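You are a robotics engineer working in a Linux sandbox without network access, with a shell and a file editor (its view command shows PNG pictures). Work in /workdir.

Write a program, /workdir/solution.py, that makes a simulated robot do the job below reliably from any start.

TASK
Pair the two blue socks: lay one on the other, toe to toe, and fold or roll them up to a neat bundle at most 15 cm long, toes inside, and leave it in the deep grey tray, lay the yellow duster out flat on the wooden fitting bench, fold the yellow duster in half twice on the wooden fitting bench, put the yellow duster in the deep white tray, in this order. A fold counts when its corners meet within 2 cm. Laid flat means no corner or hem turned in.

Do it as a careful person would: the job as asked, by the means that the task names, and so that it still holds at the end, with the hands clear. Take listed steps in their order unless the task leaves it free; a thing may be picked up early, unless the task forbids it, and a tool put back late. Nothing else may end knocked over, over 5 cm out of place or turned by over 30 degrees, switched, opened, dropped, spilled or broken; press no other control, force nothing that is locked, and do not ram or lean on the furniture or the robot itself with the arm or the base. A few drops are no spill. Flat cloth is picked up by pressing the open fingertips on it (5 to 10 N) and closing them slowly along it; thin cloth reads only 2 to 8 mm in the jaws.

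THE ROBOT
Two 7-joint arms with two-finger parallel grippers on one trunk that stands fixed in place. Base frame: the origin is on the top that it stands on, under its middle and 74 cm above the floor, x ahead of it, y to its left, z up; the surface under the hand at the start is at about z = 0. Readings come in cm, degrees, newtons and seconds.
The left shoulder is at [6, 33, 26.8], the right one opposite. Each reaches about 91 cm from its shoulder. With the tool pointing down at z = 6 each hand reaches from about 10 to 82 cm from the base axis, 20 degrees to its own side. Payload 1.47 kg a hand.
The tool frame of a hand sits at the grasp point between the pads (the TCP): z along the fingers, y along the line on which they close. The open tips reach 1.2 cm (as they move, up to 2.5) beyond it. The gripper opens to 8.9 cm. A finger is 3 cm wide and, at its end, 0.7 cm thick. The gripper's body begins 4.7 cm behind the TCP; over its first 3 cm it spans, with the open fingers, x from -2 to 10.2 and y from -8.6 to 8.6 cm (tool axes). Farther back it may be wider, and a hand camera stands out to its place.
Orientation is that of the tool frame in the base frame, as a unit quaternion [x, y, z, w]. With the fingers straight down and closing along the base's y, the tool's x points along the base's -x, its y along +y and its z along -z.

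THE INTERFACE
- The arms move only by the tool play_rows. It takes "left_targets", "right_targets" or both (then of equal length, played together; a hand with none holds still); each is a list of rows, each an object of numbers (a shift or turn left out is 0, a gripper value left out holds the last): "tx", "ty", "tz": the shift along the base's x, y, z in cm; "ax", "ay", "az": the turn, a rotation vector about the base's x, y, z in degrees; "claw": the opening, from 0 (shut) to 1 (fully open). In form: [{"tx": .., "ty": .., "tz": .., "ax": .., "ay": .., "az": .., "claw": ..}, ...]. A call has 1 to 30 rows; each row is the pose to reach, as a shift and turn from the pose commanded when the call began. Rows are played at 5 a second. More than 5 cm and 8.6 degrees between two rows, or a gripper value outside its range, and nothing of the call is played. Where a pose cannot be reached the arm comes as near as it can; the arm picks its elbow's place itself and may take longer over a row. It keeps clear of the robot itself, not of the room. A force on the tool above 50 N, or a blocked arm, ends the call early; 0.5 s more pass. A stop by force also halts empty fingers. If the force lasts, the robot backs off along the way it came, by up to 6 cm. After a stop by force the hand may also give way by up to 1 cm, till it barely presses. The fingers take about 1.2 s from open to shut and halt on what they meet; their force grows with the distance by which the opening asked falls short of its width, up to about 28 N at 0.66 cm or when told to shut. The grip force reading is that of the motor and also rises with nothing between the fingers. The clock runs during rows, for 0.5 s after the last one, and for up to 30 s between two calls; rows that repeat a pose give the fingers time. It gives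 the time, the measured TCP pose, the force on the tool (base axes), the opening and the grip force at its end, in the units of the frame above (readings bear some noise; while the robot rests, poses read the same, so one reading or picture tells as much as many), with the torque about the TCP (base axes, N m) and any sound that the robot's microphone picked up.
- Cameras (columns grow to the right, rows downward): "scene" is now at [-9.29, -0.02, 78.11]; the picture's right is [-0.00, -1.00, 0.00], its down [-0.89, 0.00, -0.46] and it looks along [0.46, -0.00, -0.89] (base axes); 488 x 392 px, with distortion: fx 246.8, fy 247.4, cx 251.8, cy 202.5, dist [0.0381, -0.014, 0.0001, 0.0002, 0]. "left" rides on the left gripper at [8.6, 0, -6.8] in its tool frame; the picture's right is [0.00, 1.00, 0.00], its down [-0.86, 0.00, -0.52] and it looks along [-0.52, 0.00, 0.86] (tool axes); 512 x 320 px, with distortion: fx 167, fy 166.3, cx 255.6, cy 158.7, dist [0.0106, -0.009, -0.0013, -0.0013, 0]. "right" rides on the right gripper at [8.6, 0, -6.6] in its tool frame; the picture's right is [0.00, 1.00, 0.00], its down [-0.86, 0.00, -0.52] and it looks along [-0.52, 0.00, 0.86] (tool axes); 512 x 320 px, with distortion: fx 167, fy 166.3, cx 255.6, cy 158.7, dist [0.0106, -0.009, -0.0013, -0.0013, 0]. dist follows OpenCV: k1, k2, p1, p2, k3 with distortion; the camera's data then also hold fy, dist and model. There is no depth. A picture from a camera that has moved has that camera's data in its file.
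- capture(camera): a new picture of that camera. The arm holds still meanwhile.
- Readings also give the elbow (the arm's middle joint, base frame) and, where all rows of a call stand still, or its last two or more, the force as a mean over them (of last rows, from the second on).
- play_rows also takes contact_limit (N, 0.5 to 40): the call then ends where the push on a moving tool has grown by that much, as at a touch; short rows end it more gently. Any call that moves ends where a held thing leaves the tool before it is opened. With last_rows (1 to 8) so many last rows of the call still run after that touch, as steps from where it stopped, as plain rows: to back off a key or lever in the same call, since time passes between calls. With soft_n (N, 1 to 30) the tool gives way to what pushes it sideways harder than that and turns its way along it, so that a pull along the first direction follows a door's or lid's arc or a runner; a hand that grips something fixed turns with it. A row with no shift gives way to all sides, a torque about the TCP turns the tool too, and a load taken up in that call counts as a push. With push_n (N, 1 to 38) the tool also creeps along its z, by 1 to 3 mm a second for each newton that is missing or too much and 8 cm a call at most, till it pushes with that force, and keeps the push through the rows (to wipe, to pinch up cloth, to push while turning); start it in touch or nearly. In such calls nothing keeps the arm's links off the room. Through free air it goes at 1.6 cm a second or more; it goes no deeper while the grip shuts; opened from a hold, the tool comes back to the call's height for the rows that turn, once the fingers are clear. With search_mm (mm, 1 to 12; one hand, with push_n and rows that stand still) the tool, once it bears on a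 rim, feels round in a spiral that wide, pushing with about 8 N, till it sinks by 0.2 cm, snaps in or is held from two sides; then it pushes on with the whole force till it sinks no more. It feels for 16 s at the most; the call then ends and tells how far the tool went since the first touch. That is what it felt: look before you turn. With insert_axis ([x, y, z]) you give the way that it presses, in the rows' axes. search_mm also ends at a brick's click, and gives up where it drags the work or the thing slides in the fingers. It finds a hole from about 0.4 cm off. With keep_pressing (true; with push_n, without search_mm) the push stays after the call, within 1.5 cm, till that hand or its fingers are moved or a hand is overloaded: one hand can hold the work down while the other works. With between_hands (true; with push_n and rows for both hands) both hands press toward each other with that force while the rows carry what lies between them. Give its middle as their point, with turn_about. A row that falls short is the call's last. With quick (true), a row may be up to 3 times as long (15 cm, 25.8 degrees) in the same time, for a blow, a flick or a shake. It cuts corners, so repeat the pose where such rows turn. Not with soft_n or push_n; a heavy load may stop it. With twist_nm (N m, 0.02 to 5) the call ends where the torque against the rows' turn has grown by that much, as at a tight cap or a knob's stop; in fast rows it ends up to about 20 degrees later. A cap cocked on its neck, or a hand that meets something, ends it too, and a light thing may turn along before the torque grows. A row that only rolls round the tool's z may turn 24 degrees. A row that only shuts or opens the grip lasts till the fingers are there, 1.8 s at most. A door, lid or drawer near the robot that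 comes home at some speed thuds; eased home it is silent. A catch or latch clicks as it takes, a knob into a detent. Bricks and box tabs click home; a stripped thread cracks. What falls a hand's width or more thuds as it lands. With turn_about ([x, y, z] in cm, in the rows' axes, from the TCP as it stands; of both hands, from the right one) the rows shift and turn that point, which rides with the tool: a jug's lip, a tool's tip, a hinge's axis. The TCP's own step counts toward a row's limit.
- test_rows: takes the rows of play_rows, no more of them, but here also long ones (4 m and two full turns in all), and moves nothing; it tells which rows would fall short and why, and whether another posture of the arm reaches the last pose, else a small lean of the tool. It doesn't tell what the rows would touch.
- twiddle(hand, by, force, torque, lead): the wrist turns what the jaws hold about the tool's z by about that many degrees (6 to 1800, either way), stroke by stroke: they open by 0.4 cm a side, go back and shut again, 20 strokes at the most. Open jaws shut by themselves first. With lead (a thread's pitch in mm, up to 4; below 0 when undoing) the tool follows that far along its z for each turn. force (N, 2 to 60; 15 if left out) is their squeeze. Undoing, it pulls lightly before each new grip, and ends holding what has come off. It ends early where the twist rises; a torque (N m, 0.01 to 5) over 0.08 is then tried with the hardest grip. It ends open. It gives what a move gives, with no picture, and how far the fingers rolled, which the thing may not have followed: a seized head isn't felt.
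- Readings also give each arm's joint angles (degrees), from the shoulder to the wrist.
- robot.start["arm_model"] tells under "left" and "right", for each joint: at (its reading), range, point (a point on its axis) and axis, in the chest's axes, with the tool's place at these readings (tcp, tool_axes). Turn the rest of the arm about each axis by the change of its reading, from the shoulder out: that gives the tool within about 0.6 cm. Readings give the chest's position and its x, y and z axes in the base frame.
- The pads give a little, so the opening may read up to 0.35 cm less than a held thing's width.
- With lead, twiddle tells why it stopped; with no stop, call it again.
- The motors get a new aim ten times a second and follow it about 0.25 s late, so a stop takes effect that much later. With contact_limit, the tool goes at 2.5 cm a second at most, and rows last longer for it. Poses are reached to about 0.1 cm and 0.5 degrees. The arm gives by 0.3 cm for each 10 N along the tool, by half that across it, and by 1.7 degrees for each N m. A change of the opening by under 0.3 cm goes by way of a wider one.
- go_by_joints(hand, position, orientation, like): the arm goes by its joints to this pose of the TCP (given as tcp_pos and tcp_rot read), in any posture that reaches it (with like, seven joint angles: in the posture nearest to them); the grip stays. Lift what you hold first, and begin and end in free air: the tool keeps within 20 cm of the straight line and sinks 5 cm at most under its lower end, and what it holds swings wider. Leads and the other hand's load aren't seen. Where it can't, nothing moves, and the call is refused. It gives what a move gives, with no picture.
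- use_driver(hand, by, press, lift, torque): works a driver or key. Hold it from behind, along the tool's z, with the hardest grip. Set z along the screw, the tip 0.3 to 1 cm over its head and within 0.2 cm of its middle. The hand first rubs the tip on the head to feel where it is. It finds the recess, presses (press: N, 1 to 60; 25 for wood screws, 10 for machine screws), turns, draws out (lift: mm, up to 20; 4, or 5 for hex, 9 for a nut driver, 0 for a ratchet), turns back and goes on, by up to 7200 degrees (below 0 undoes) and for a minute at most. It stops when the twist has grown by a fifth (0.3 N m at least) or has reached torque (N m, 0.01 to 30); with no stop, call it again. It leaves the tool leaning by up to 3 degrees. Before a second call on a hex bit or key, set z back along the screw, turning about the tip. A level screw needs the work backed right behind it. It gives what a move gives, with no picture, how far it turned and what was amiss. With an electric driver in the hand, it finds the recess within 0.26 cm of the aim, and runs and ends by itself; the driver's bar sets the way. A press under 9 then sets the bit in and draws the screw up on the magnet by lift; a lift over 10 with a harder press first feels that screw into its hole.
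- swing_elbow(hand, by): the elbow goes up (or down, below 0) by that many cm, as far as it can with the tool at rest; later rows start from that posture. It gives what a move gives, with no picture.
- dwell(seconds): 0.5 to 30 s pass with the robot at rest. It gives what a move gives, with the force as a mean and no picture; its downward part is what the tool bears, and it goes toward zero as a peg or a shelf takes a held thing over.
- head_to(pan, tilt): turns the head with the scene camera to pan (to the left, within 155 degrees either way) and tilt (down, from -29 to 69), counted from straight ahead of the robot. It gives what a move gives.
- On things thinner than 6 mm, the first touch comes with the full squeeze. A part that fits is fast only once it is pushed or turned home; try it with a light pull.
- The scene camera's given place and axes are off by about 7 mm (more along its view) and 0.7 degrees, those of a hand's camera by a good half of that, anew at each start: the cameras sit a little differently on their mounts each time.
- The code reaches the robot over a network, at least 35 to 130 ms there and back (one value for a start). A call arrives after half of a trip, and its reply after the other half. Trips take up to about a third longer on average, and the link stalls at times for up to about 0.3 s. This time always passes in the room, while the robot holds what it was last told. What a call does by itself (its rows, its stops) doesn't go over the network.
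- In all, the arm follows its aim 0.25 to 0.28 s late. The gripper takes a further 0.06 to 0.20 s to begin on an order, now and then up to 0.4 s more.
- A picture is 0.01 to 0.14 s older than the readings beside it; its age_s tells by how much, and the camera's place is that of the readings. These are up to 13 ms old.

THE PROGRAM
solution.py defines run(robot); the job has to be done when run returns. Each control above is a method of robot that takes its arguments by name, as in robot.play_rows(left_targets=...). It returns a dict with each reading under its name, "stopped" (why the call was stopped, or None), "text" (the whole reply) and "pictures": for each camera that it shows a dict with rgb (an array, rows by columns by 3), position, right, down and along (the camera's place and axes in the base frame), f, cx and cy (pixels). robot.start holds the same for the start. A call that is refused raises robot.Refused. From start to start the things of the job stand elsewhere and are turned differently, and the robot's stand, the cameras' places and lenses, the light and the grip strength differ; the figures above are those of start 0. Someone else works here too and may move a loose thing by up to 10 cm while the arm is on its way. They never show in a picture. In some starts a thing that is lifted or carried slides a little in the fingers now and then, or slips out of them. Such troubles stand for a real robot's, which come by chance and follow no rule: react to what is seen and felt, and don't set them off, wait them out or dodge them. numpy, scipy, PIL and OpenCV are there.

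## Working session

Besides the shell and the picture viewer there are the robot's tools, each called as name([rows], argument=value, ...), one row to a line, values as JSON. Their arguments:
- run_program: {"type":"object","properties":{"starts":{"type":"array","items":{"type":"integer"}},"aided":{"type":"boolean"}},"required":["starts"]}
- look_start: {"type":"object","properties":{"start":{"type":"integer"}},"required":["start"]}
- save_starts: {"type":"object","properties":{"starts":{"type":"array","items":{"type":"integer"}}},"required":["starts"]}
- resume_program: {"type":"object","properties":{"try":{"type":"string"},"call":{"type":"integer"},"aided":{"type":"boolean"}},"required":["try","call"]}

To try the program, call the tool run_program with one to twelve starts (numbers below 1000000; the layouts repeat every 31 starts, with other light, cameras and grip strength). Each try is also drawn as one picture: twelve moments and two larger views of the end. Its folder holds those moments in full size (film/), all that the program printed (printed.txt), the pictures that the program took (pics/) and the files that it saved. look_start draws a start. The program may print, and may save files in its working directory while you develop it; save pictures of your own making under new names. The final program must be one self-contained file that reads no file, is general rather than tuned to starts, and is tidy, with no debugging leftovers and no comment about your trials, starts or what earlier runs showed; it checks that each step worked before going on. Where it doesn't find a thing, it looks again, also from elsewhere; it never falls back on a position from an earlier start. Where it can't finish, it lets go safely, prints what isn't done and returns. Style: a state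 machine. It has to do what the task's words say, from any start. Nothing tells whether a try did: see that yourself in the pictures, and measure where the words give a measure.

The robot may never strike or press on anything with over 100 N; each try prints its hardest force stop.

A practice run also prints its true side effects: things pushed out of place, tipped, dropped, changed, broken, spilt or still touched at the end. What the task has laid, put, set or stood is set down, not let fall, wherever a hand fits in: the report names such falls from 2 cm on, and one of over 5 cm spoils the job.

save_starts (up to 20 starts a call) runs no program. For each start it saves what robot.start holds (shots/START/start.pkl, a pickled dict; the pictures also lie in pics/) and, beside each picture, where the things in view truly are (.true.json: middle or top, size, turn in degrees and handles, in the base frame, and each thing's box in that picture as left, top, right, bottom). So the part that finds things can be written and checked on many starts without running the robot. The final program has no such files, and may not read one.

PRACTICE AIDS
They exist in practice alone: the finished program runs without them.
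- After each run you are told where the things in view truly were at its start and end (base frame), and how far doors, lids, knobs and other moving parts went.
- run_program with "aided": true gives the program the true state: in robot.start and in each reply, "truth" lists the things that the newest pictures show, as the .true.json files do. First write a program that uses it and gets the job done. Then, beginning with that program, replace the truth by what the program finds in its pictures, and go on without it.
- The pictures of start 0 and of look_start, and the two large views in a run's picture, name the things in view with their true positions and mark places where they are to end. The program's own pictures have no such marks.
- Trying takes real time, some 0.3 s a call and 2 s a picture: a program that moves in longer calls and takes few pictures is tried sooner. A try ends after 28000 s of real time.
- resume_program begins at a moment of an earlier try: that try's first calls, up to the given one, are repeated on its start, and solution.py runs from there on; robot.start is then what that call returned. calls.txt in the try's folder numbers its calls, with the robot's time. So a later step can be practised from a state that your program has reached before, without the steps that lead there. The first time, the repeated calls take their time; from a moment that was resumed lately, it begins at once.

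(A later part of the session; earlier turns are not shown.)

```bash
cd /workdir; cat src/e_job.py src/z_run.py; cat dev/build.sh dev/tail.py dev/hooks.py dev/e16.py; cat dev/plan.txt | head -30
```

```text
# --------------------------------------------------------------------------------------------
# The job
# --------------------------------------------------------------------------------------------

PANS = (-70.0, 70.0, 0.0)
COLOUR = {"socks": is_blue, "duster": is_yellow}
FOLD_HEIGHT = 1.8
BUNDLE_LENGTH = 15.0
FLAT_AREA = 780.0           # the least that the duster covers when nothing of it is turned in
FRESH_STARTS = 3            # how often a badly folded duster is opened again
ATTEMPTS = {"survey": 3, "draw_sock": 5, "lay_out_sock": 4, "stack_socks": 4, "fold_toes": 3, "fold_heels": 3, "stow_socks": 4,
            "drag_duster": 14, "spread_duster": 12, "fold_in_half": 6, "fold_in_quarter": 6, "stow_duster": 6, "lift_out_duster": 4}
SETBACKS = 15
STEPS = ("pairing the socks", "folding the socks to a bundle", "leaving the bundle in the grey tray", "laying the duster out flat",
         "folding the duster in half", "folding it in half again", "putting it in the white tray")


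class Job:
    """The state machine. Each state returns the next one. The states that act are followed by an
    inspection, which judges from a new picture how far the work has really come."""

    def __init__(self, robot):
        self.arms = Arms(robot)
        self.room = None
        self.inspection = self.survey
        self.done = 0           # how many of the steps have been seen to be done
        self.flaws = []         # what was left short of what is asked
        self.places = {}        # the box round each cloth where it is expected
        self.shapes = []        # the patches of the cloth that was looked at last
        self.sock_area = self.sock_length = None
        self.stack = None
        self.leg = None         # direction from the socks' heels to their cuffs
        self.instep = 1.0
        self.sites = self.spread = None
        self.corners = []       # of the duster, to take it by
        self.hem = self.side = None     # the laid-out duster's measures along its first crease and across it
        self.folds = []         # the direction in which each of its folds went
        self.fresh_starts = 0

    # Finding things ---------------------------------------------------------------------------

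    def patches(self, view, name, around, half=45.0):
        return [shape for shape in cloth_in(view, COLOUR[name], around, half=half) if self.room.bench.distance(shape.centre) < 3.0]

    def find(self, name):
        """The patches of a cloth, all of it in view of a hand's camera."""
        place = self.places[name]
        for _ in range(4):
            shapes = self.patches(self.arms.look(replace(place, size=place.size + 5.0)), name, place.centre)
            if not shapes:
                place = self.search(name)
                continue
            outline = np.vstack([shape.outline for shape in shapes])
            place = self.places[name] = Box.around(outline)
            if all(shape.whole for shape in shapes):
                return shapes
            cut = np.vstack([shape.outline[shape.unseen] for shape in shapes])
            place = Box.around(np.vstack([outline, cut + 8.0 * direction(cut - place.centre)]))
        raise Setback(f"no clear view of the {name}")

    def search(self, name, views=()):
        """Roughly where a cloth is: from the head's pictures, else from a hand that goes over the bench."""
        bench = self.room.bench
        if not views:
            self.arms.travel({})
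            views = [self.arms.scene(pan) for pan in PANS]
        tiles = (self.arms.look(Box(bench.centre + unit(bench.angle) * along, bench.angle, np.array([30.0, 50.0])))
                 for along in (45.0, -45.0, 15.0, -15.0))
        for group in chain([views], ([tile] for tile in tiles)):
            outlines = [shape.outline for view in group for shape in self.patches(view, name, bench.centre, 80.0)]
            if outlines:
                return Box.around(np.vstack(outlines))
        raise Setback(f"the {name} cannot be found")

    def find_trays(self, views=()):
        """Looks at the places where the bench has not been seen bare until both trays are found."""
        found, grid = [], Grid(self.room.bench.centre, 80.0, 1.0)
        unseen = Room(self.room.bench).free(grid.points) > 0
        reachable = np.max([self.room.margin(hand, Pose(grid.points, 1.0, heading(grid.points - SHOULDER[hand][:2]),
                                                        direction(grid.points - SHOULDER[hand][:2]) * lean))
                            for hand in HANDS for lean in (-25.0, 0.0, 25.0)], axis=0) > 0
        for _ in range(10):
            for view in views:
                surfaces = Surfaces(view, grid, 0.0)
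                unseen &= ~ndimage.binary_opening(surfaces.wood | surfaces.cloth)
            spot = grid.points.reshape(-1, 2)[(ndimage.distance_transform_edt(unseen) * np.where(reachable, 1.0, 0.3)).argmax()]
            views = [self.arms.look(Box(spot, 0.0, np.full(2, TRAY_SIDE)))]
            unseen &= norm(grid.points - spot) > 3.0
            for whiteness, tray in trays_in(views[0], self.room.bench, spot):
                if norm(tray.centre - spot) < 16.0 and all(norm(tray.centre - known.centre) > 12.0 for _, known in found):
                    found.append((whiteness, tray))
                    unseen &= tray.distance(grid.points) > 1.0
            if len(found) >= 2:
                found.sort(key=lambda entry: entry[0])
                self.room.trays = {"grey": found[0][1], "white": found[-1][1]}
                return
        raise Setback("the trays cannot be found")

    def find_tray(self, name):
        """Looks at a tray again, which someone may have moved."""
        for _ in range(3):
            old = self.room.trays[name]
            view = self.arms.look(replace(old, size=old.size + 4.0))
            trays = [tray for whiteness, tray in trays_in(view, self.room.bench, old.centre)
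                     if norm(tray.centre - old.centre) < 14.0 and whiteness * (1 if name == "white" else -1) > -1.0]
            if not trays:
                self.find_trays()
                continue
            tray = self.room.trays[name] = min(trays, key=lambda tray: norm(tray.centre - old.centre))
            if norm(tray.centre - old.centre) < 3.0:
                return tray
        raise Setback(f"no clear view of the {name} tray")

    def in_tray(self, name):
        return self.find_tray(name).distance(self.shapes[0].outline).max() < 0.8

    # Handling ---------------------------------------------------------------------------------

    def reach_for(self, name, shape, grips, opening):
        """Brings the hands over their grips; returns the grips as corrected by a close look."""
        self.arms.travel(grips, {hand: opening for hand in grips})
        shifts = {hand: shift_since(shape, self.arms.picture(hand), COLOUR[name], grip.xy) for hand, grip in grips.items()}
        if any(shift is None for shift in shifts.values()):
            raise Setback(f"the {name} moved")
        return {hand: grip.shifted(shifts[hand]) for hand, grip in grips.items()}

    def take(self, name, shape, grips, opening, top=1.0):
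        grips = self.reach_for(name, shape, grips, opening)
        self.arms.pinch(grips, top)
        return grips

    def take_edge(self, name, flap, hand, grip, inward):
        grip = self.reach_for(name, self.shapes[0], {hand: grip}, flap.bite + OVERHANG)[hand]
        self.arms.scoop(hand, grip, inward, flap.top, flap.press, flap.thickness)

    def trail(self, hand, path):
        """Takes a pinched sock along a hanging path and lets it go."""
        for part, step in ((path[:4], 3.5), (path[4:5], 2.0), (path[5:], 2.5)):
            self.arms.glide({hand: part}, step)
            self.arms.check_hold([hand])
        self.arms.let_go([hand], TOE_JAWS)

    def fold_over(self, name, flap, edge, inward, place):
        """Carries the layers at an edge over to a place."""
        _, hand, grip, goal = plan_flap(self.room, flap, edge, inward, place)
        self.take_edge(name, flap, hand, grip, inward)
        self.arms.glide({hand: fold_path(self.arms.pose(hand), goal, flap.height, flap.lean)}, 2.0)
        self.arms.check_hold([hand])
        self.arms.open_from(hand, inward if flap.lean > 10 else -inward, flap.jaws)
        pose = self.arms.pose(hand).shifted(inward * flap.wipe)
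        if flap.wipe:
            self.arms.glide({hand: [pose]}, 1.0)
        back = -pose.axes()[2] * 4.0
        self.arms.glide({hand: [pose.shifted(back[:2], back[2]), replace(pose.shifted(back[:2], 9.0), lean=np.zeros(2))]}, 2.0)

    def stow(self, name, flap, inward, tray_name, aside=0.0):
        """Takes a folded cloth by an edge and lays it in a tray; returns the angle by which it was turned."""
        size, tray = self.shapes[0].extent(inward), self.room.trays[tray_name]
        hanging = size[0] - flap.bite
        _, hand, grip, side = plan_stow(self.room, flap, self.shapes[0].end(-inward) + left_of(inward) * aside, inward, size, tray, aside)
        self.take_edge(name, flap, hand, grip, inward)
        self.arms.glide({hand: lay_path(replace(self.arms.pose(hand), lean=np.zeros(2)), inward, hanging)[-2::-1]}, 1.5)
        for _ in range(3):
            _, place, lying = plan_place(self.room, hand, tray, flap, size, side, aside)
            path = lay_path(place, lying, hanging)
            self.arms.travel({hand: path[0].shifted(up=TRAY_HEIGHT)})
            self.arms.check_hold([hand])
            if not tray_gone(self.arms.picture(hand), tray):
                self.places[name] = tray
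                self.arms.glide({hand: path}, 1.5)
                self.arms.open_from(hand, lying, flap.jaws)
                self.arms.glide({hand: [self.arms.pose(hand).shifted(up=up) for up in (4.0, 10.0)]}, 2.0)
                return heading(lying) - heading(inward)
            tray = self.find_tray(tray_name)
        raise Setback(f"the {tray_name} tray is not where it was seen")

    def put_down(self):
        """Sets whatever the hands hold down on the bench, and lets go."""
        shut = [hand for hand in HANDS if self.arms.holds(hand)]
        holding = [hand for hand in shut if self.arms.width(hand) > EMPTY]
        with suppress(Setback):
            if len(holding) == 1 and self.arms.pose(holding[0]).z > CLEAR:
                pose = self.arms.pose(holding[0])
                self.arms.travel({holding[0]: plan_rest(self.room, holding[0], pose.xy, pose.z)})
        with suppress(Setback):
            if holding:
                self.arms.feel({hand: self.room.within_reach(hand, replace(self.arms.pose(hand), z=1.5)) for hand in holding}, 0.5, 4.0)
        with suppress(Setback):
            if shut:
                self.arms.let_go(shut, 4.5)

    # States: the survey and the socks ---------------------------------------------------------

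    def survey(self):
        views = [self.arms.scene(pan) for pan in PANS]
        bench = bench_in(views)
        if bench is None:
            raise Setback("the bench cannot be found")
        self.room = self.arms.room = Room(bench)
        for view in views:
            view.balance(bench)
        for hand in HANDS:
            self.arms.straighten(hand)
        self.places = {name: self.search(name, views) for name in COLOUR}
        self.find_trays(views)
        return self.inspect_socks

    def inspect_socks(self):
        self.inspection = self.inspect_socks
        self.shapes = self.find("socks")
        singles = (self.shapes if len(self.shapes) > 1 else self.shapes[0].cut_at_notches())[:2]
        area, length = sum(shape.area for shape in self.shapes), self.shapes[0].box.size[0]
        if self.stack is None:
            self.sock_area, self.sock_length = area / 2, max(single.box.size[0] for single in singles)
        if len(self.shapes) > 1 or area > 1.25 * self.sock_area or length > self.sock_length + 3.0:
            self.done = 0
            if len(singles) < 2 or any(single.area < 0.8 * self.sock_area or single.box.size[0] < 0.85 * self.sock_length for single in singles):
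                return self.lay_out_sock
            self.stack = plan_stack(self.room, [Sock(single) for single in singles])
            return self.draw_sock if self.stack.cramped(self.room) else self.stack_socks
        self.done = 1
        if length > 0.8 * self.sock_length:
            return self.fold_toes
        stowed = length < TRAY_SIDE and self.in_tray("grey")
        if length > BUNDLE_LENGTH + 2.0 and not stowed:
            return self.fold_heels
        self.done = 2
        if not stowed:
            return self.stow_socks
        if length > BUNDLE_LENGTH + 0.5:
            self.flaws.append(f"the socks' bundle is {length:.0f} cm long")
        self.done = 3
        return self.inspect_duster

    def draw_sock(self):
        """Draws a sock's toe away from a tray, so that the hand fits in."""
        sock, lean, other = self.stack.cramped(self.room)[0]
        hand, grip, shift = plan_draw(self.room, sock, lean, other)
        grip = self.take("socks", sock.shape, {hand: grip}, TOE_JAWS)[hand]
        self.arms.glide({hand: [grip.shifted(up=1.5), grip.shifted(shift, 1.5), grip.shifted(shift, 0.8)]}, 1.2)
        self.arms.let_go([hand], TOE_JAWS + 1.0)
        return self.inspect_socks

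    def lay_out_sock(self):
        """Takes a sock that lies crumpled or askew by its farthest end, and lays it out beside the other again."""
        if self.stack is None:
            raise Setback("the two socks cannot be told apart")
        distance = self.stack.lower.shape.distance
        shape = max(self.shapes, key=lambda shape: distance(shape.outline).max())
        end = shape.outline[distance(shape.outline).argmax()]
        inward = direction(shape.points[norm(shape.points - end) < 7.0].mean(axis=0) - end)
        hand, grip, path = plan_lay_out(self.room, end, inward, self.stack.upper)
        self.take("socks", shape, {hand: grip}, TOE_JAWS, 2.5)
        self.places["socks"] = Box.around(np.vstack([self.stack.upper.shape.outline, self.stack.lower.shape.outline]))
        self.trail(hand, path)
        return self.inspect_socks

    def stack_socks(self):
        plan = self.stack
        grip = self.take("socks", plan.upper.shape, {plan.hand: plan.grip}, TOE_JAWS)[plan.hand]
        self.leg = plan.lower.leg
        self.trail(plan.hand, plan.path(grip))
        self.places["socks"] = plan.lower.shape.box
        return self.inspect_socks

    def fold_toes(self):
        pair = Sock(self.shapes[0], self.leg)
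        self.leg, self.instep = pair.leg, -pair.heel_side
        place = pair.cuff - pair.leg * TOES_SHORT + left_of(pair.leg) * self.instep * TOES_ASIDE
        self.fold_over("socks", TOES, pair.toe, direction(place - pair.toe), place)
        self.places["socks"] = Box((pair.bend + pair.cuff) / 2, heading(pair.leg), np.array([24.0, 12.0]))
        return self.inspect_socks

    def fold_heels(self):
        shape = self.shapes[0]
< truncated lines 278-371 >
...  grips = self.take("duster", shape, grips, CORNER_JAWS)
        hem = direction(grips["left"].xy - grips["right"].xy)
        over = direction(goals["left"] - grips["left"].xy)
        self.hem, self.side = shape.extent(hem)
        self.folds = [over]
        paths = {hand: fold_path(grips[hand], goals[hand], FOLD_HEIGHT) for hand in HANDS}
        self.arms.glide({hand: [pose.shifted(-0.3 * SIGN[hand] * hem) for pose in path[:-1]] + path[-1:] for hand, path in paths.items()}, 2.5)
        self.arms.let_go(HANDS, CORNER_JAWS + 0.5)
        self.places["duster"] = Box(shape.centre + 7.0 * over, heading(hem), np.array([SIDE, SIDE / 2]))
        return self.inspect_duster

    def fold_in_quarter(self):
        shape = self.shapes[0]
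        aside = self.folds[0] * HALVED.aside
        _, over = best((plan_flap(self.room, HALVED, shape.end(-over) + aside, over, shape.end(over) + aside)[0], over)
                       for over in unit(shape.box.angle + np.array([0.0, 180.0])))
        self.folds.append(over)
        self.fold_over("duster", HALVED, shape.end(-over) + aside, over, shape.end(over) + aside)
        self.places["duster"] = Box(shape.centre + 7.0 * over, shape.box.angle, np.full(2, SIDE / 2))
        return self.inspect_duster

    def stow_duster(self):
        """Carries the duster by its open edge, where the jaws keep its corners together."""
        inward = unit(wrap(self.shapes[0].box.angle, heading(-self.folds[1]), 90.0))
        swing = self.stow("duster", QUARTERED, inward, "white", QUARTERED.aside * np.sign(cross(inward, self.folds[0])))
        self.folds = [turned(over, swing) for over in self.folds]
        return self.inspect_duster


def run(robot):
    job = Job(robot)
    state, attempts, setbacks = job.survey, Counter(), []
    while state:
        name = state.__name__
        attempts[name] += 1
        if attempts[name] > ATTEMPTS.get(name, np.inf) or len(setbacks) > SETBACKS:
            print(f"Giving up at {name}." + (f" Last setback: {setbacks[-1]}." if setbacks else ""))
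            break
        try:
            state = state()
        except (Setback, ValueError) as setback:
            setbacks.append(setback)
            job.put_down()
            state = job.inspection
    undone = [*STEPS[job.done:], *dict.fromkeys(job.flaws)]
    print("Not done: " + "; ".join(undone) + "." if undone else "The job is done.")
#!/bin/bash
cd /workdir; cat src/[a-z]_*.py "$@" > solution.py; python -m py_compile solution.py && wc -l solution.py


# ---- development aids ----
import os, time
np.set_printoptions(precision=2, suppress=True, linewidth=200)
START = int(os.getcwd().split('start')[-1].split('_')[0])
def log(*a):
    with open('log.txt','a') as f: print(*a,file=f)
class Spy:
    def __init__(s, robot):
        s.r=robot; s.start=robot.start; s.Refused=robot.Refused; s.n=0; s.truth=robot.start.get('truth'); s.t=0
    def __getattr__(s,name):
        def call(**k):
            t=time.time(); r=getattr(s.r,name)(**k); s.n+=1; s.t=r.get('time_s',s.t)
            hs=[h for h in HANDS if h+'_targets' in k or k.get('hand')==h]
            n=max([len(k.get(h+'_targets',[])) for h in HANDS])
            log(f"[{s.n}] {name} {n or ''} r{time.time()-t:.0f} t{r.get('time_s','')} {(r.get('stopped') or '')[:90]} {' '.join(r.get('pictures',{}))}", *[f"{h[0]} {r.get(h+'_tcp_pos')} F{r.get(h+'_ft_force')} w{r.get(h+'_gripper_width')} g{r.get(h+'_gripper_force')} E{np.round(r.get(h+'_elbow',0)).astype(int).tolist()} J{np.round(r.get(h+'_joint angles',0)).astype(int).tolist()}".replace(', ',',') for h in hs])
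            if name=='go_by_joints': log('     like',np.round(k['like']).astype(int).tolist())
            if name=='capture' and isinstance(r.get('truth'),list):
                s.truth=r['truth']
                for t in r['truth']:
                    if 'own_corners' in t and t['name'][:4] in WATCH: log('     T',t['name'][:4],t['own_corners'],'top',t['top_z'],'open',t['lies_open'])
            return r
        return call
WATCH=['blue','yell']
_pic=Arms.picture
def _picture(self,camera):
    v=_pic(self,camera); v.tag=f'{self.robot.n:03d}'
    import pickle; os.makedirs('views',exist_ok=True)
    pickle.dump(dict(v.__dict__,rgb=np.clip(v.rgb+0.5,0,255).astype(np.uint8),blocked=np.packbits(v.blocked)),open(f'views/{v.tag}_{camera}_{NOTE[0]}.pkl','wb')); return v
Arms.picture=_picture
NOTE=['']
def note(t): NOTE[0]=t; log('==',t)
real_run=globals().get('run')
def run(robot):
    import traceback
    r=Spy(robot); log('start',START,time.ctime())
    try: main(r)
    except Exception as e: log(traceback.format_exc()); print('EXC',repr(e)[:100])
    log('end',time.ctime())
def V(*a): return np.array(a,float)

def true_room(T):
    b=[t for t in T if 'bench' in t['name']][0]; R=Room(Box(V(*b['top'][:2]),b['yaw'],V(134,78)))
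    for t in T:
        if 'tray' in t['name']: R.trays[t['name'].split()[1]]=Box(V(*t.get('centre',t.get('top'))[:2]),t['yaw'],V(21,20))
    return R

import traceback
LAST=['']; FORCE=[None]; PEEK=[True]
STAGE={'stack_socks':1,'fold_toes':2,'fold_heels':3,'stow_socks':4,'fold_in_half':1,'fold_in_quarter':2,'stow_duster':3}
def hook(name):
    f=getattr(Job,name)
    def g(J):
        if name.startswith('inspect'): note(f'{name}{STAGE.get(LAST[0],0) if (name[8:]=="socks")==("sock" in LAST[0] or LAST[0] in("fold_toes","fold_heels")) else 0}')
        else: note(name); LAST[0]=name
        t=time.process_time()
        try: nxt=f(J)
        except Exception as e:
            log('SETBACK',e)
            if not isinstance(e,Setback): log(traceback.format_exc())
            raise
        log('CPU %.1f'%(time.process_time()-t))
        if name=='survey' and 'truth' in J.arms.robot.start:
            R=true_room(J.arms.robot.start['truth']); log('ROOM',J.room.wall_offsets-R.wall_offsets,[(k,round(float(norm(t.centre-R.trays[k].centre)),1)) for k,t in J.room.trays.items() if k in R.trays])
        if name=='inspect_duster' and J.spread and nxt==J.spread_duster: log('SPREAD',J.spread.centre,heading(J.spread.ahead),J.spread.height)
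        if name.startswith('inspect') and FORCE[0]: nxt=FORCE[0](J,nxt)
        return nxt
    g.__name__=name; setattr(Job,name,g)
for _n in [*ATTEMPTS,'inspect_socks','inspect_duster']: hook(_n)
_find=Job.find
def find(J,name):
    S=_find(J,name)
    if name=='duster' and J.folds: log('AX',(S[0].box.centre.round(1).tolist(),round(float(S[0].box.angle),1),round(float(heading(J.folds[-1])),1),round(float(heading(J.folds[0])),1),round(float(J.hem),1),round(float(J.side),1)))
    log('SEEN',[(round(s.area),s.box.size.round(1).tolist(),round(float(norm(s.outline[::3,None]-s.outline[::3]).max()),1)) for s in S]); return S
Job.find=find
_ft=Job.find_tray
def find_tray(J,name):
    old=NOTE[0]; NOTE[0]='tray'
    try: t=_ft(J,name)
    finally: NOTE[0]=old
    log('TRAY',name,t.centre.round(1),t.angle); return t
Job.find_tray=find_tray
_scoop,_open=Arms.scoop,Arms.open_from
def scoop(A,hand,*a):
    _scoop(A,hand,*a); log('HELD',A.width(hand))
    if PEEK[0] and 'duster' in NOTE[0] or 'quarter' in NOTE[0] and PEEK[0]: A.picture(hand)
def open_from(A,hand,*a):
    p=PEEK[0] and ('duster' in NOTE[0] or 'quarter' in NOTE[0])
    if p: A.picture(hand)
    _open(A,hand,*a)
    if p: A.picture(hand)
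Arms.scoop,Arms.open_from=scoop,open_from
def setvar(v):
    log('VAR',v)
    for k,x in v.items():
        if isinstance(x,dict): globals()[k].__dict__.update(x)
        else: globals()[k]=x
def main(r):
    import json
    Q=eval(open('/workdir/dev/plan.txt').read())[START]
    setvar(Q.pop(0)); global FRESH_STARTS
    FRESH_STARTS=99
    for k in ATTEMPTS: ATTEMPTS[k]+=3
    quarters=[0]
    def force(J,nxt):
        if nxt==J.fold_in_quarter and Q and 'REDO1' in Q[0]:
            del Q[0]['REDO1']; log('FORCED restart from half'); J.hem=99; return J.inspect_duster
        if nxt==J.fold_in_half and quarters[0]:
            if not Q or r.t>800: return None
            setvar(Q.pop(0)); quarters[0]=0
        if nxt==J.fold_in_quarter: quarters[0]=1
        if nxt==J.stow_duster and globals().get('REDO2'):
            globals()['REDO2']=0; log('FORCED restart from quarter'); J.hem=99; return J.inspect_duster
        if nxt is None and Q and r.t<680: return J.lift_out_duster
        if nxt and r.t>950 or (quarters[0] and not Q and nxt in(J.lift_out_duster,J.drag_duster,J.spread_duster)): return None
        return nxt
    FORCE[0]=force; real_run(r)
{5: [{'HALVED': {'wipe': 0, 'aside': 0, 'height': 2.4, 'jaws': 4, 'bite': 4.2, 'lean': 0, 'short': 5}, 'QUARTERED': {'bite': 5.5, 'aside': 0}, 'LAY_BIAS': 0, 'TOES_ASIDE': 0, 'HEELS_ASIDE': 0, 'HEELS': {'lean': 20, 'short': 3.5}, 'BUNDLE': {'bite': 6.5}}, {'HALVED': {'wipe': 0, 'aside': 0, 'height': 3, 'jaws': 5, 'bite': 5, 'lean': 25, 'short': 5.2}, 'QUARTERED': {'bite': 6.5, 'aside': 0}, 'REDO2': 1}, {'HALVED': {'wipe': 0, 'aside': 2, 'height': 2.4, 'jaws': 4, 'bite': 5, 'lean': 0, 'short': 5.6}, 'QUARTERED': {'bite': 5.5, 'aside': 2}}], 24: [{'HALVED': {'wipe': 0, 'aside': 0, 'height': 2.4, 'jaws': 4, 'bite': 5, 'lean': 0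, 'short': 5.6}, 'QUARTERED': {'bite': 4.5, 'aside': 0}, 'LAY_BIAS': 0, 'TOES_ASIDE': -1.5, 'HEELS_ASIDE': 0, 'HEELS': {'lean': 0, 'short': 4}, 'BUNDLE': {'bite': 8}}, {'HALVED': {'wipe': 0, 'aside': 0, 'height': 2.3, 'jaws': 3.5, 'bite': 5, 'lean': 45, 'short': 4.5}, 'QUARTERED': {'bite': 6.5, 'aside': 2}, 'REDO1': 1}, {'HALVED': {'wipe': 0, 'aside': 2, 'height': 2.3, 'jaws': 3.5, 'bite': 5, 'lean': 45, 'short': 4.5}, 'QUARTERED': {'bite': 5.5, 'aside': 0}}], 3: [{'HALVED': {'wipe': 0, 'aside': 0, 'height': 2.4, 'jaws': 4, 'bite': 6, 'lean': 0, 'short': 6.3}, 'QUARTERED': {'bite': 6.5, 'aside': 0}, 'LAY_BIAS': -1, 'TOES_ASIDE': -1.5, 'HEELS_ASIDE': 0, 'HEELS': {'lean': 35, 'short': 3}, 'BUNDLE': {'bite': 6.5}}, {'HALVED': {'wipe': 0, 'aside': 0, 'height': 2.3, 'jaws': 3.5, 'bite': 6, 'lean': 45, 'short': 5.2}, 'QUARTERED': {'bite': 5.5, 'aside': 2}}, {'HALVED': {'wipe': 0, 'aside': 0, 'height': 2.4, 'jaws': 4, 'bite': 4.2, 'lean': 0, 'short': 5}, 'QUARTERED': {'bite': 4.5, 'aside': 0}}], 10: [{'HALVED': {'wipe': 0, 'aside': 0, 'height': 3, 'jaws': 5, 'bite': 5, 'lean': 25, 'short': 5.2}, 'QUARTERED': {'bite': 6.5, 'aside': 2}, 'LAY_BIAS': 1, 'TOES_ASIDE': -2.5, 'HEELS_ASIDE': 0, 'HEELS': {'lean': 20, 'short': 3.5}, 'BUNDLE': {'bite': 8}}, {'HALVED': {'wipe': 0, 'aside': 2, 'height': 2.4, 'jaws': 4, 'bite': 5, 'lean': 0, 'short': 5.6}, 'QUARTERED': {'bite': 5.5, 'aside': 0}, 'REDO2': 1}, {'HALVED': {'wipe': 0, 'aside': 0, 'height': 2.4, 'jaws': 4, 'bite': 5, 'lean': 0, 'short': 5.6}, 'QUARTERED': {'bite': 6.5, 'aside': 0}}], 2: [{'HALVED': {'wipe': 0, 'aside': 0, 'height': 2.3, 'jaws': 3.5, 'bite': 5, 'lean': 45, 'short': 4.5}, 'QUARTERED': {'bite': 5.5, 'aside': 2}, 'LAY_BIAS': 0, 'TOES_ASIDE': -1.5, 'HEELS_ASIDE': 1, 'HEELS': {'lean': 20, 'short': 3.5}, 'BUNDLE': {'bite':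 5}}, {'HALVED': {'wipe': 0, 'aside': 2, 'height': 2.3, 'jaws': 3.5, 'bite': 5, 'lean': 45, 'short': 4.5}, 'QUARTERED': {'bite': 4.5, 'aside': 0}, 'REDO1': 1}, {'HALVED': {'wipe': 0, 'aside': 0, 'height': 2.4, 'jaws': 4, 'bite': 6, 'lean': 0, 'short': 6.3}, 'QUARTERED': {'bite': 6.5, 'aside': 2}}], 13: [{'HALVED': {'wipe': 0, 'aside': 0, 'height': 2.3, 'jaws': 3.5, 'bite': 6, 'lean': 45, 'short': 5.2}, 'QUARTERED': {'bite': 5.5, 'aside': 0}, 'LAY_BIAS': 0, 'TOES_ASIDE': -1.5, 'HEELS_ASIDE': -1, 'HEELS': {'lean': 0, 'short': 4}, 'BUNDLE': {'bite': 6.5}}, {'HALVED': {'wipe': 0, 'aside': 0, 'height': 2.4, 'jaws': 4, 'bite': 4.2, 'lean': 0, 'short': 5}, 'QUARTERED': {'bite': 6.5, 'aside': 0}}, {'HALVED': {'wipe': 0, 'aside': 0, 'height': 3, 'jaws': 5, 'bite': 5, 'lean': 25, 'short': 5.2}, 'QUARTERED': {'bite': 5.5, 'aside': 2}}], 0: [{'HALVED': {'wipe': 0, 'aside': 2, 'height': 2.4, 'jaws': 4, 'bite': 5, 'lean': 0, 'short': 5.6}, 'QUARTERED': {'bite': 4.5, 'aside': 0}, 'LAY_BIAS': 0, 'TOES_ASIDE': 0, 'HEELS_ASIDE': 0, 'HEELS': {'lean': 20, 'short': 3.5}, 'BUNDLE': {'bite': 6.5}}, {'HALVED': {'wipe': 0, 'aside': 0, 'height': 2.4, 'jaws': 4, 'bite': 5, 'lean': 0, 'short': 5.6}, 'QUARTERED': {'bite': 6.5, 'aside': 2}, 'REDO2': 1}, {'HALVED': {'wipe': 0, 'aside': 0, 'height': 2.3, 'jaws': 3.5, 'bite': 5, 'lean': 45, 'short': 4.5}, 'QUARTERED': {'bite': 5.5, 'aside': 0}}], 1: [{'HALVED': {'wipe': 0, 'aside': 2, 'height': 2.3, 'jaws': 3.5, 'bite': 5, 'lean': 45, 'short': 4.5}, 'QUARTERED': {'bite': 6.5, 'aside': 0}, 'LAY_BIAS': 0, 'TOES_ASIDE': -1.5, 'HEELS_ASIDE': 0, 'HEELS': {'lean': 0, 'short': 4}, 'BUNDLE': {'bite': 8}}, {'HALVED': {'wipe': 0, 'aside': 0, 'height': 2.4, 'jaws': 4, 'bite': 6, 'lean': 0, 'short': 6.3}, 'QUARTERED': {'bite': 5.5, 'aside': 2}, 'REDO1': 1}, {'HALVED':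 {'wipe': 0, 'aside': 0, 'height': 2.3, 'jaws': 3.5, 'bite': 6, 'lean': 45, 'short': 5.2}, 'QUARTERED': {'bite': 4.5, 'aside': 0}}], 8: [{'HALVED': {'wipe': 0, 'aside': 0, 'height': 2.4, 'jaws': 4, 'bite': 4.2, 'lean': 0, 'short': 5}, 'QUARTERED': {'bite': 6.5, 'aside': 2}, 'LAY_BIAS': -1, 'TOES_ASIDE': -1.5, 'HEELS_ASIDE': 0, 'HEELS': {'lean': 35, 'short': 3}, 'BUNDLE': {'bite': 6.5}}, {'HALVED': {'wipe': 0, 'aside': 0, 'height': 3, 'jaws': 5, 'bite': 5, 'lean': 25, 'short': 5.2}, 'QUARTERED': {'bite': 5.5, 'aside': 0}}, {'HALVED': {'wipe': 0, 'aside': 2, 'height': 2.4, 'jaws': 4, 'bite': 5, 'lean': 0, 'short': 5.6}, 'QUARTERED': {'bite': 6.5, 'aside': 0}}], 11: [{'HALVED': {'wipe': 0, 'aside': 0, 'height': 2.4, 'jaws': 4, 'bite': 5, 'lean': 0, 'short': 5.6}, 'QUARTERED': {'bite': 5.5, 'aside': 2}, 'LAY_BIAS': 1, 'TOES_ASIDE': -2.5, 'HEELS_ASIDE': 0, 'HEELS': {'lean': 20, 'short': 3.5}, 'BUNDLE': {'bite': 8}}, {'HALVED': {'wipe': 0, 'aside': 0, 'height': 2.3, 'jaws': 3.5, 'bite': 5, 'lean': 45, 'short': 4.5}, 'QUARTERED': {'bite': 4.5, 'aside': 0}, 'REDO2': 1}, {'HALVED': {'wipe': 0, 'aside': 2, 'height': 2.3, 'jaws': 3.5, 'bite': 5, 'lean': 45, 'short': 4.5}, 'QUARTERED': {'bite': 6.5, 'aside': 2}}], 15: [{'HALVED': {'wipe': 0, 'aside': 0, 'height': 2.4, 'jaws': 4, 'bite': 6, 'lean': 0, 'short': 6.3}, 'QUARTERED': {'bite': 5.5, 'aside': 0}, 'LAY_BIAS': 0, 'TOES_ASIDE': -1.5, 'HEELS_ASIDE': 1, 'HEELS': {'lean': 20, 'short': 3.5}, 'BUNDLE': {'bite': 5}}, {'HALVED': {'wipe': 0, 'aside': 0, 'height': 2.3, 'jaws': 3.5, 'bite': 6, 'lean': 45, 'short': 5.2}, 'QUARTERED': {'bite': 6.5, 'aside': 0}, 'REDO1': 1}, {'HALVED': {'wipe': 0, 'aside': 0, 'height': 2.4, 'jaws': 4, 'bite': 4.2, 'lean': 0, 'short': 5}, 'QUARTERED': {'bite': 5.5, 'aside': 2}}], 20: [{'HALVED': {'wipe': 0,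 'aside': 0, 'height': 3, 'jaws': 5, 'bite': 5, 'lean': 25, 'short': 5.2}, 'QUARTERED': {'bite': 4.5, 'aside': 0}, 'LAY_BIAS': 0, 'TOES_ASIDE': -1.5, 'HEELS_ASIDE': -1, 'HEELS': {'lean': 0, 'short': 4}, 'BUNDLE': {'bite': 6.5}}, {'HALVED': {'wipe': 0, 'aside': 2, 'height': 2.4, 'jaws': 4, 'bite': 5, 'lean': 0, 'short': 5.6}, 'QUARTERED': {'bite': 6.5, 'aside': 2}}, {'HALVED': {'wipe': 0, 'aside': 0, 'height': 2.4, 'jaws': 4, 'bite': 5, 'lean': 0, 'short': 5.6}, 'QUARTERED': {'bite': 5.5, 'aside': 0}}]}
```

```bash
cd /workdir; sed -n 270,380p src/e_job.py; ls dev runs | head -150
```

```text
        self.leg, self.instep = pair.leg, -pair.heel_side
        place = pair.cuff - pair.leg * TOES_SHORT + left_of(pair.leg) * self.instep * TOES_ASIDE
        self.fold_over("socks", TOES, pair.toe, direction(place - pair.toe), place)
        self.places["socks"] = Box((pair.bend + pair.cuff) / 2, heading(pair.leg), np.array([24.0, 12.0]))
        return self.inspect_socks

    def fold_heels(self):
        shape = self.shapes[0]
        leg = self.leg = unit(wrap(shape.box.angle, heading(self.leg), 180.0))
        self.fold_over("socks", HEELS, shape.end(-leg), leg, shape.end(leg) + left_of(leg) * self.instep * HEELS_ASIDE)
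        return self.inspect_socks

    def stow_socks(self):
        self.leg = turned(self.leg, self.stow("socks", BUNDLE, self.leg, "grey"))
        return self.inspect_socks

    # States: the duster -----------------------------------------------------------------------

    def inspect_duster(self):
        self.inspection = self.inspect_duster
        self.shapes = self.find("duster")
        shape = self.shapes[0]
        self.corners = square_corners(shape)
        if self.corners and shape.area > FLAT_AREA and shape.box.size[1] > 0.9 * shape.box.size[0]:
            self.done, self.folds = 4, []
            return self.fold_in_half
        stowed = shape.area < TRAY_SIDE ** 2 and self.in_tray("white") if len(self.folds) == 2 else False
        if len(self.folds) == 2 and self.fold_counts(shape, 1):
            self.folds.pop()
        if self.folds and (self.fold_counts(shape, len(self.folds)) or self.accept(shape)):
            self.done = 4 + len(self.folds) + stowed
            return None if stowed else self.stow_duster if len(self.folds) == 2 else self.fold_in_quarter
        self.done = 3
        if self.room.trays["white"].distance(shape.centre) < 0:
            return self.lift_out_duster
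        self.corners = shape.corners()
        if self.folds:
            self.fresh_starts += 1
            self.corners = [corner for corner in self.corners if all((corner.xy - shape.centre) @ over > 0 for over in self.folds)] or self.corners
            self.folds = []
        self.sites = self.sites or Sites(self.room)
        self.spread = plan_spread(self.room, self.sites, self.corners)
        return self.spread_duster if self.spread else self.drag_duster

    def fold_counts(self, shape, folds):
        """Whether the duster's outline is that of so many good folds."""
        over = unit(wrap(shape.box.angle, heading(self.folds[0]), 90.0))
        expected = np.array([self.side / 2 + 0.4, self.hem / folds + 0.5 * folds])
        return np.abs(shape.extent(over) - expected).max() < 1.3 and shape.area > 0.88 * shape.box.size.prod()

    def accept(self, shape):
        """When no fresh start is left, a fold that is out is noted and kept."""
        if self.fresh_starts < FRESH_STARTS or shape.area > 1.3 * self.hem * self.side / 2 ** len(self.folds):
            return False
        self.flaws.append("the duster's corners may be more than 2 cm apart")
        return True

    def lift_out_duster(self):
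        shape = self.shapes[0]
        hand, grip = plan_lift(self.room, shape.centre, CORNER_JAWS)
        self.fresh_starts += bool(self.folds)
        self.folds = []
        self.arms.travel({hand: grip}, {hand: CORNER_JAWS})
        self.arms.pinch({hand: grip}, TRAY_HEIGHT)
        self.arms.glide({hand: [grip.shifted(up=HANG - 3.0)]}, 2.5)
        rest = plan_rest(self.room, hand, self.sites.centre[self.sites.score.argmax()], HANG - 3.0)
        self.places["duster"] = Box(rest.xy, 0.0, np.full(2, SIDE))
        self.arms.travel({hand: rest})
        self.put_down()
        return self.inspect_duster

    def drag_duster(self):
        """Pulls the duster along by a corner, which opens it and shows its other corners."""
        shape = self.shapes[0]
        plans = [(plan_drag(self.room, corner), corner) for corner in self.corners]
        _, hand, grip, end = best((score + 8 * corner.quality() - 8 * (corner.quality() < 0.02), *plan) for (score, *plan), corner in plans)
        grip = self.take("duster", shape, {hand: grip}, CORNER_JAWS, 2.0)[hand]
        length, way = norm(end.xy - grip.xy), direction(end.xy - grip.xy)
        self.places["duster"] = Box(end.xy - 14.0 * way, heading(way), np.array([34.0, 26.0]))
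        pull = [replace(end, xy=grip.xy + way * along, z=6.0) for along in (10.0, length - 5.0)]
        self.arms.glide({hand: [grip.shifted(up=3.0), *pull, end]}, 3.5)
        self.arms.let_go([hand], CORNER_JAWS + 0.5)
        return self.inspect_duster

    def spread_duster(self):
        """Holds the duster up by two corners, draws its hem taut and trails it onto the bench."""
        plan = self.spread
        grips = self.take("duster", self.shapes[0], plan.grips, CORNER_JAWS, 1.5)
        self.places["duster"] = Box(plan.centre, heading(plan.ahead), np.full(2, SIDE))
        self.arms.glide(plan.carry(grips), 3.5)
        self.arms.check_hold(HANDS)
        self.arms.feel({hand: self.room.within_reach(hand, pose) for hand, pose in plan.hanging(SIDE + 4.0).items()}, 0.2, 2.5)
        gap = norm(self.arms.pose("left").xy - self.arms.pose("right").xy) - 0.4
        self.arms.glide({hand: [pose] for hand, pose in plan.hanging(gap).items()}, 2.5)
        self.arms.glide(plan.lay(gap), 2.5)
        self.arms.let_go(HANDS, CORNER_JAWS + 0.5)
        return self.inspect_duster

    def fold_in_half(self):
        shape = self.shapes[0]
        _, grips, goals = plan_first_fold(self.room, self.corners)
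        grips = self.take("duster", shape, grips, CORNER_JAWS)
        hem = direction(grips["left"].xy - grips["right"].xy)
        over = direction(goals["left"] - grips["left"].xy)
        self.hem, self.side = shape.extent(hem)
        self.folds = [over]
        paths = {hand: fold_path(grips[hand], goals[hand], FOLD_HEIGHT) for hand in HANDS}
        self.arms.glide({hand: [pose.shifted(-0.3 * SIGN[hand] * hem) for pose in path[:-1]] + path[-1:] for hand, path in paths.items()}, 2.5)
        self.arms.let_go(HANDS, CORNER_JAWS + 0.5)
        self.places["duster"] = Box(shape.centre + 7.0 * over, heading(hem), np.array([SIDE, SIDE / 2]))
        return self.inspect_duster
dev:
base.py
build.sh
calib.pkl
calib_fit.py
cam.py
d1.py
d2.py
drive.py
e1.py
e10.py
e11.py
e12.py
e13.py
e14.py
e15.py
e16.py
e2.py
e3.py
e4.py
e5.py
e6.py
e7.py
e8.py
e9.py
fake.py
hooks.py
kin.py
lay.py
lays.py
lc.sh
lg.sh
plan.txt
queue.txt
rep.py
sheet.py
t1.py
t_block.py
t_dry.py
t_f2.py
t_hub.py
t_parts.py
t_plan.py
t_q.py
t_shelf.py
t_shelf2.py
t_spread.py
t_swivel.py
t_toes.py
tail.py
v_all.py
v_lays.py
v_look.py
v_peek.py
v_q.py
v_raw.py
v_sites.py
v_socks.py
v_zmax.py

runs:
004_start0
005_start0
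005_start31
005_start4
005_start62
006_start13
006_start3
007_start0
007_start124
007_start155
007_start186
007_start217
007_start248
007_start279
007_start31
007_start310
007_start341
007_start62
007_start93
008_start0
008_start124
008_start155
008_start186
008_start217
008_start31
008_start62
008_start93
009_start0
009_start124
009_start155
009_start186
009_start217
009_start31
009_start62
009_start93
010_start126
010_start157
010_start188
010_start2
010_start219
010_start250
010_start281
010_start312
010_start33
010_start343
010_start64
010_start95
011_start19
012_start2
014_start250
014_start64
015_start224
015_start7
016_start100
016_start131
016_start162
016_start193
016_start224
016_start255
016_start286
016_start317
016_start348
016_start38
016_start69
016_start7
017_start7
018_start0
018_start10
018_start13
018_start14
018_start16
018_start2
018_start25
018_start27
018_start38
018_start4
018_start8
018_start9
019_start27
020_start0
020_start13
020_start27
020_start5
021_start0
021_start13
021_start5
022_start0
022_start13
022_start14
```

```bash
cd /workdir; cat dev/kin.py; cat dev/t_dry.py; cat dev/rep.py; cat dev/t_block.py; cat dev/lg.sh
```

```text
exec(open('/workdir/dev/t1.py').read()); exec(open('/workdir/dev/lays.py').read())
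import re,os
M=pickle.load(open('/workdir/shots/0/start.pkl','rb'))['arm_model']
def fk(hand,q):
    m=M[hand]; P=np.array(m['point'])+[0,0,26.8]; A=np.array(m['axis']); tcp=np.array(m['tcp'])+[0,0,26.8]; T=np.array(m['tool_axes']).T
    for i in range(7):
        R=Rotation.from_rotvec(A[i]*(q[i]-m['at'][i]),degrees=True); p=P[i].copy()
        P[i+1:]=R.apply(P[i+1:]-p)+p if i<6 else P[i+1:]; 
        if i<6: A[i+1:]=R.apply(A[i+1:])
        tcp=R.apply(tcp-p)+p; T=R.as_matrix()@T
    return P,A,tcp,T
def entries():
    for f in glob.glob('/workdir/runs/'+os.environ.get('R','')+'*/log.txt'):
        s=int(f.split('start')[1].split('/')[0])
        for line in open(f):
            for m in re.finditer(r' ([lr]) (\[[^]]*\]) F\S+ w\S+ g\S+ E(\[[^]]*\]) J(\[[^]]*\])',line):
                yield s,f,line,{'l':'left','r':'right'}[m[1]],np.array(json.loads(m[2])),np.array(json.loads(m[3])),np.array(json.loads(m[4]),float)
exec(open('/workdir/dev/fake.py').read())
import time,traceback
class Fake2(Fake):
    def play_rows(s,**k):
        for hand in HANDS:
            if hand+'_targets' in k:
                T=k[hand+'_targets']; assert len(T)<=30; prev=(np.zeros(3),Rotation.identity())
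                for t in T:
                    cur=(np.array([t['tx'],t['ty'],t['tz']]),Rotation.from_rotvec([t['ax'],t['ay'],t['az']],degrees=True))
                    assert norm(cur[0]-prev[0])<5 and np.degrees((cur[1]*prev[1].inv()).magnitude())<8.6,(norm(cur[0]-prev[0]),np.degrees((cur[1]*prev[1].inv()).magnitude())); prev=cur
                s.r[hand+'_gripper_width']=max(T[-1]['claw']*OPEN,0.8); s.rows+=len(T)
        return Fake.play_rows(s,**k)
    def swing_elbow(s,**k): return dict(s.r,stopped=None)
shift_since=lambda *a:np.zeros(2); tray_gone=lambda *a:False
for s in map(int,sys.argv[1:]):
    r=Fake2(s%31,False); r.rows=0; J=Job(r); J.room=J.arms.room=layout(s%31); run=os.environ.get('R','027')
    for h in HANDS: J.arms.straighten(h)
    J.arms.picture=lambda c:None; J.find_tray=lambda n:J.room.trays[n]; out=[]
    for f in views(s,'*inspect_*',run):
        v=pv(f); name='socks' if 'socks' in f else 'duster'
        sh=J.patches(v,name,v.position[:2])
        if not sh or not all(x.whole for x in sh): continue
        def find(n): J.arms.look(sh[0].box); return sh
        J.find=find; t=time.time(); r.rows=0
        try:
            nxt=getattr(J,'inspect_'+name)(); nm=nxt and nxt.__name__
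            if nxt and not nm.startswith('insp'): nxt()
            out.append(f'{os.path.basename(f)[:3]} {nm} {time.time()-t:.0f}s/{r.rows}')
        except Setback as e: out.append(f'{os.path.basename(f)[:3]} {nm} !{e}'); J.put_down()
        except Exception: traceback.print_exc(); break
    print(s,' | '.join(out))
import sys,glob,json,re,numpy as np,os
# rep.py RUN [starts]: one block per start with the true measures at each inspection
run=sys.argv[1]; only=os.environ.get('ONLY','')
dirs=sorted(glob.glob(f'/workdir/runs/{run}_start*'),key=lambda d:int(d.split('start')[1]))
N=lambda v:np.linalg.norm(v,axis=-1)
for d in dirs:
    s=int(d.split('start')[1])
    if sys.argv[2:] and str(s) not in sys.argv[2:]: continue
    out=[]; blue=[]; yell=None; state=''; t=0
    for line in open(d+'/log.txt'):
        if line.startswith('=='): state=line[3:].strip()
        elif line.startswith('['):
            m=re.search(r' t([\d.]+)',line); t=m[1] if m else t
            if 'capture' in line: blue=[]
        elif line.startswith('     T'):
            c=np.array(json.loads(line[12:line.index(' top')])); top,op=float(line.split()[-3]),float(line.split()[-1])
            if 'T blue' in line: blue.append((c,top))
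            else: yell=(c,top,op)
        elif line.startswith('SEEN'):
            seen=eval(line[5:]); sz='+'.join(f'{a}:{b[0]}x{b[1]}'+(f'/{c}' if 'socks' in state and state[-1]>'2' else '') for a,b,c in seen)
            if 'socks' in state and len(blue)==2 and state[-1]!='0' and only!='d':
                a,b=blue[0][0][:,:2],blue[1][0][:,:2]
                if state[-1]=='1':
                    if blue[0][0][:,2].mean()>blue[1][0][:,2].mean(): lo=1
                    else: lo=0
                a,b=blue[lo][0][:,:2],blue[1-lo][0][:,:2]
                o=a[2:].mean(0); w=(a[2]-a[3])/N(a[2]-a[3]); l=np.array([-w[1],w[0]]); l*=np.sign(l@(a[0]+b[0]-2*o)) if state[-1]<'3' else np.sign(-l[0]*w[1]+l[1]*w[0])*hand
                if state[-1]=='1': hand=np.sign(-l[0]*w[1]+l[1]*w[0])
                f=lambda p:'(%.1f,%.1f)'%((p-o)@l,(p-o)@w)
                x=f'S{state[-1]} {sz}'
                if state[-1]=='1': x+=f' toe{f(b[0]-a[0]+o)} cuff{f(b[2:].mean(0))}'
                else: x+=f' T{f(a[0])}{f(b[0])}'
                if state[-1]>'2': x+=f' H{f(a[1])}'
                out.append(x)
            elif 'duster' in state and yell and only!='s':
                c=yell[0][:,:2]; D=N(c[:,None]-c); k=state[-1]
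                if k=='0': out.append(f'D0 {yell[2]}'+(f' {sz}' if yell[2]>.9 else ''))
                elif k=='1': out.append(f'D1 {sz} m'+','.join(f'{x:.1f}' for x in np.sort(D[np.triu_indices(4,1)])[:2]))
                else:
                    if k=='2': order=np.argsort(yell[0][:,2])
                    a=np.radians((ax[1]-ax[2]+45)%90-45+ax[2]); u=np.array([np.cos(a),np.sin(a)]); v=np.array([-u[1],u[0]]); v*=np.sign(v@(c.mean(0)-ax[0])); e=c[order[1:]]-c[order[0]]
                    out.append(f'D{k} {sz} m{D.max():.1f} u'+','.join(f'{x:.1f}' for x in e@u)+' v'+','.join(f'{x:.1f}' for x in e@v)+f' top{yell[1]}')
        elif line.startswith('VAR') and line[4]=='{':
            v=eval(line[4:]); t_=[]
            for k,x in v.items():
                if only=='d' and k not in('HALVED','QUARTERED','REDO1','REDO2') or only=='s' and k in('HALVED','QUARTERED','REDO1','REDO2'): continue
                t_.append(k[:4]+':'+(','.join(f'{a[0]}{b}' for a,b in x.items() if a not in('wipe','height','jaws')) if isinstance(x,dict) else str(x)))
            if t_ and not os.environ.get('NOVAR'): out.append('\n   '+' '.join(t_))
        elif line.startswith('FORCED') and only!='s': out.append('FORCED')
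        elif line.startswith('AX'): ax=eval(line[3:])
        elif line.startswith('SETBACK'): out.append(f'!{state}: {line[8:70].strip()}')
        elif line.startswith('ROOM') and os.environ.get('ROOM'): out.append(line.strip().replace('np.float64',''))
        elif re.match(r'\w*Error',line): out.append(line.strip()[:90])
    print(s,f'(L{s%31},{t}s)',' | '.join(out))
exec(open('/workdir/dev/kin.py').read())
rooms={l:layout(l) for l in range(31)}
for s,f,line,h,tcp,E,J in entries():
    if 'blocked' in line and f'({h} hand)' in line:
        R=rooms[s%31]; P,A,t,T=fk(h,J); n=R.wall_normals[0]; o=R.wall_offsets[0]; al=left_of(n)
        g=lambda p:'(%.0f,%.0f,%.1f)'%(o-p[:2]@n,(p[:2]-R.bench.centre)@al,p[2])
        pose=Pose.of_tool(tcp,Rotation.from_matrix(T),0.5)
        m=re.search(r'blocked \(([^)]*)',line)
        print(f.split('/')[3],h,m[1][:12] if m else '?',J.astype(int),'elbow',g(P[3]),'j5',g(P[4]),'wrist',g(P[5]),'model %.1f'%R.off_walls(Arm(h,pose)),'rw %.0f'%(R.wall_offsets[1]-P[3][:2]@R.wall_normals[1]))
#!/bin/bash
# lg.sh START [run]: compact log of the newest run of that start
d=$(ls -d /workdir/runs/${2:-*}_start$1 | tail -1)
sed -E 's/stopped in row//; s/; the c[a-z ]*  r/ r/; s/np.float64//g; s/array//g; s/([0-9]\.[0-9][0-9])[0-9]+/\1/g; s/play_rows/P/; s/the force on the tool changed by as much as was asked[^[]* ([lr]) \[/touch \1 [/' $d/log.txt | cut -c1-${W:-220}
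```

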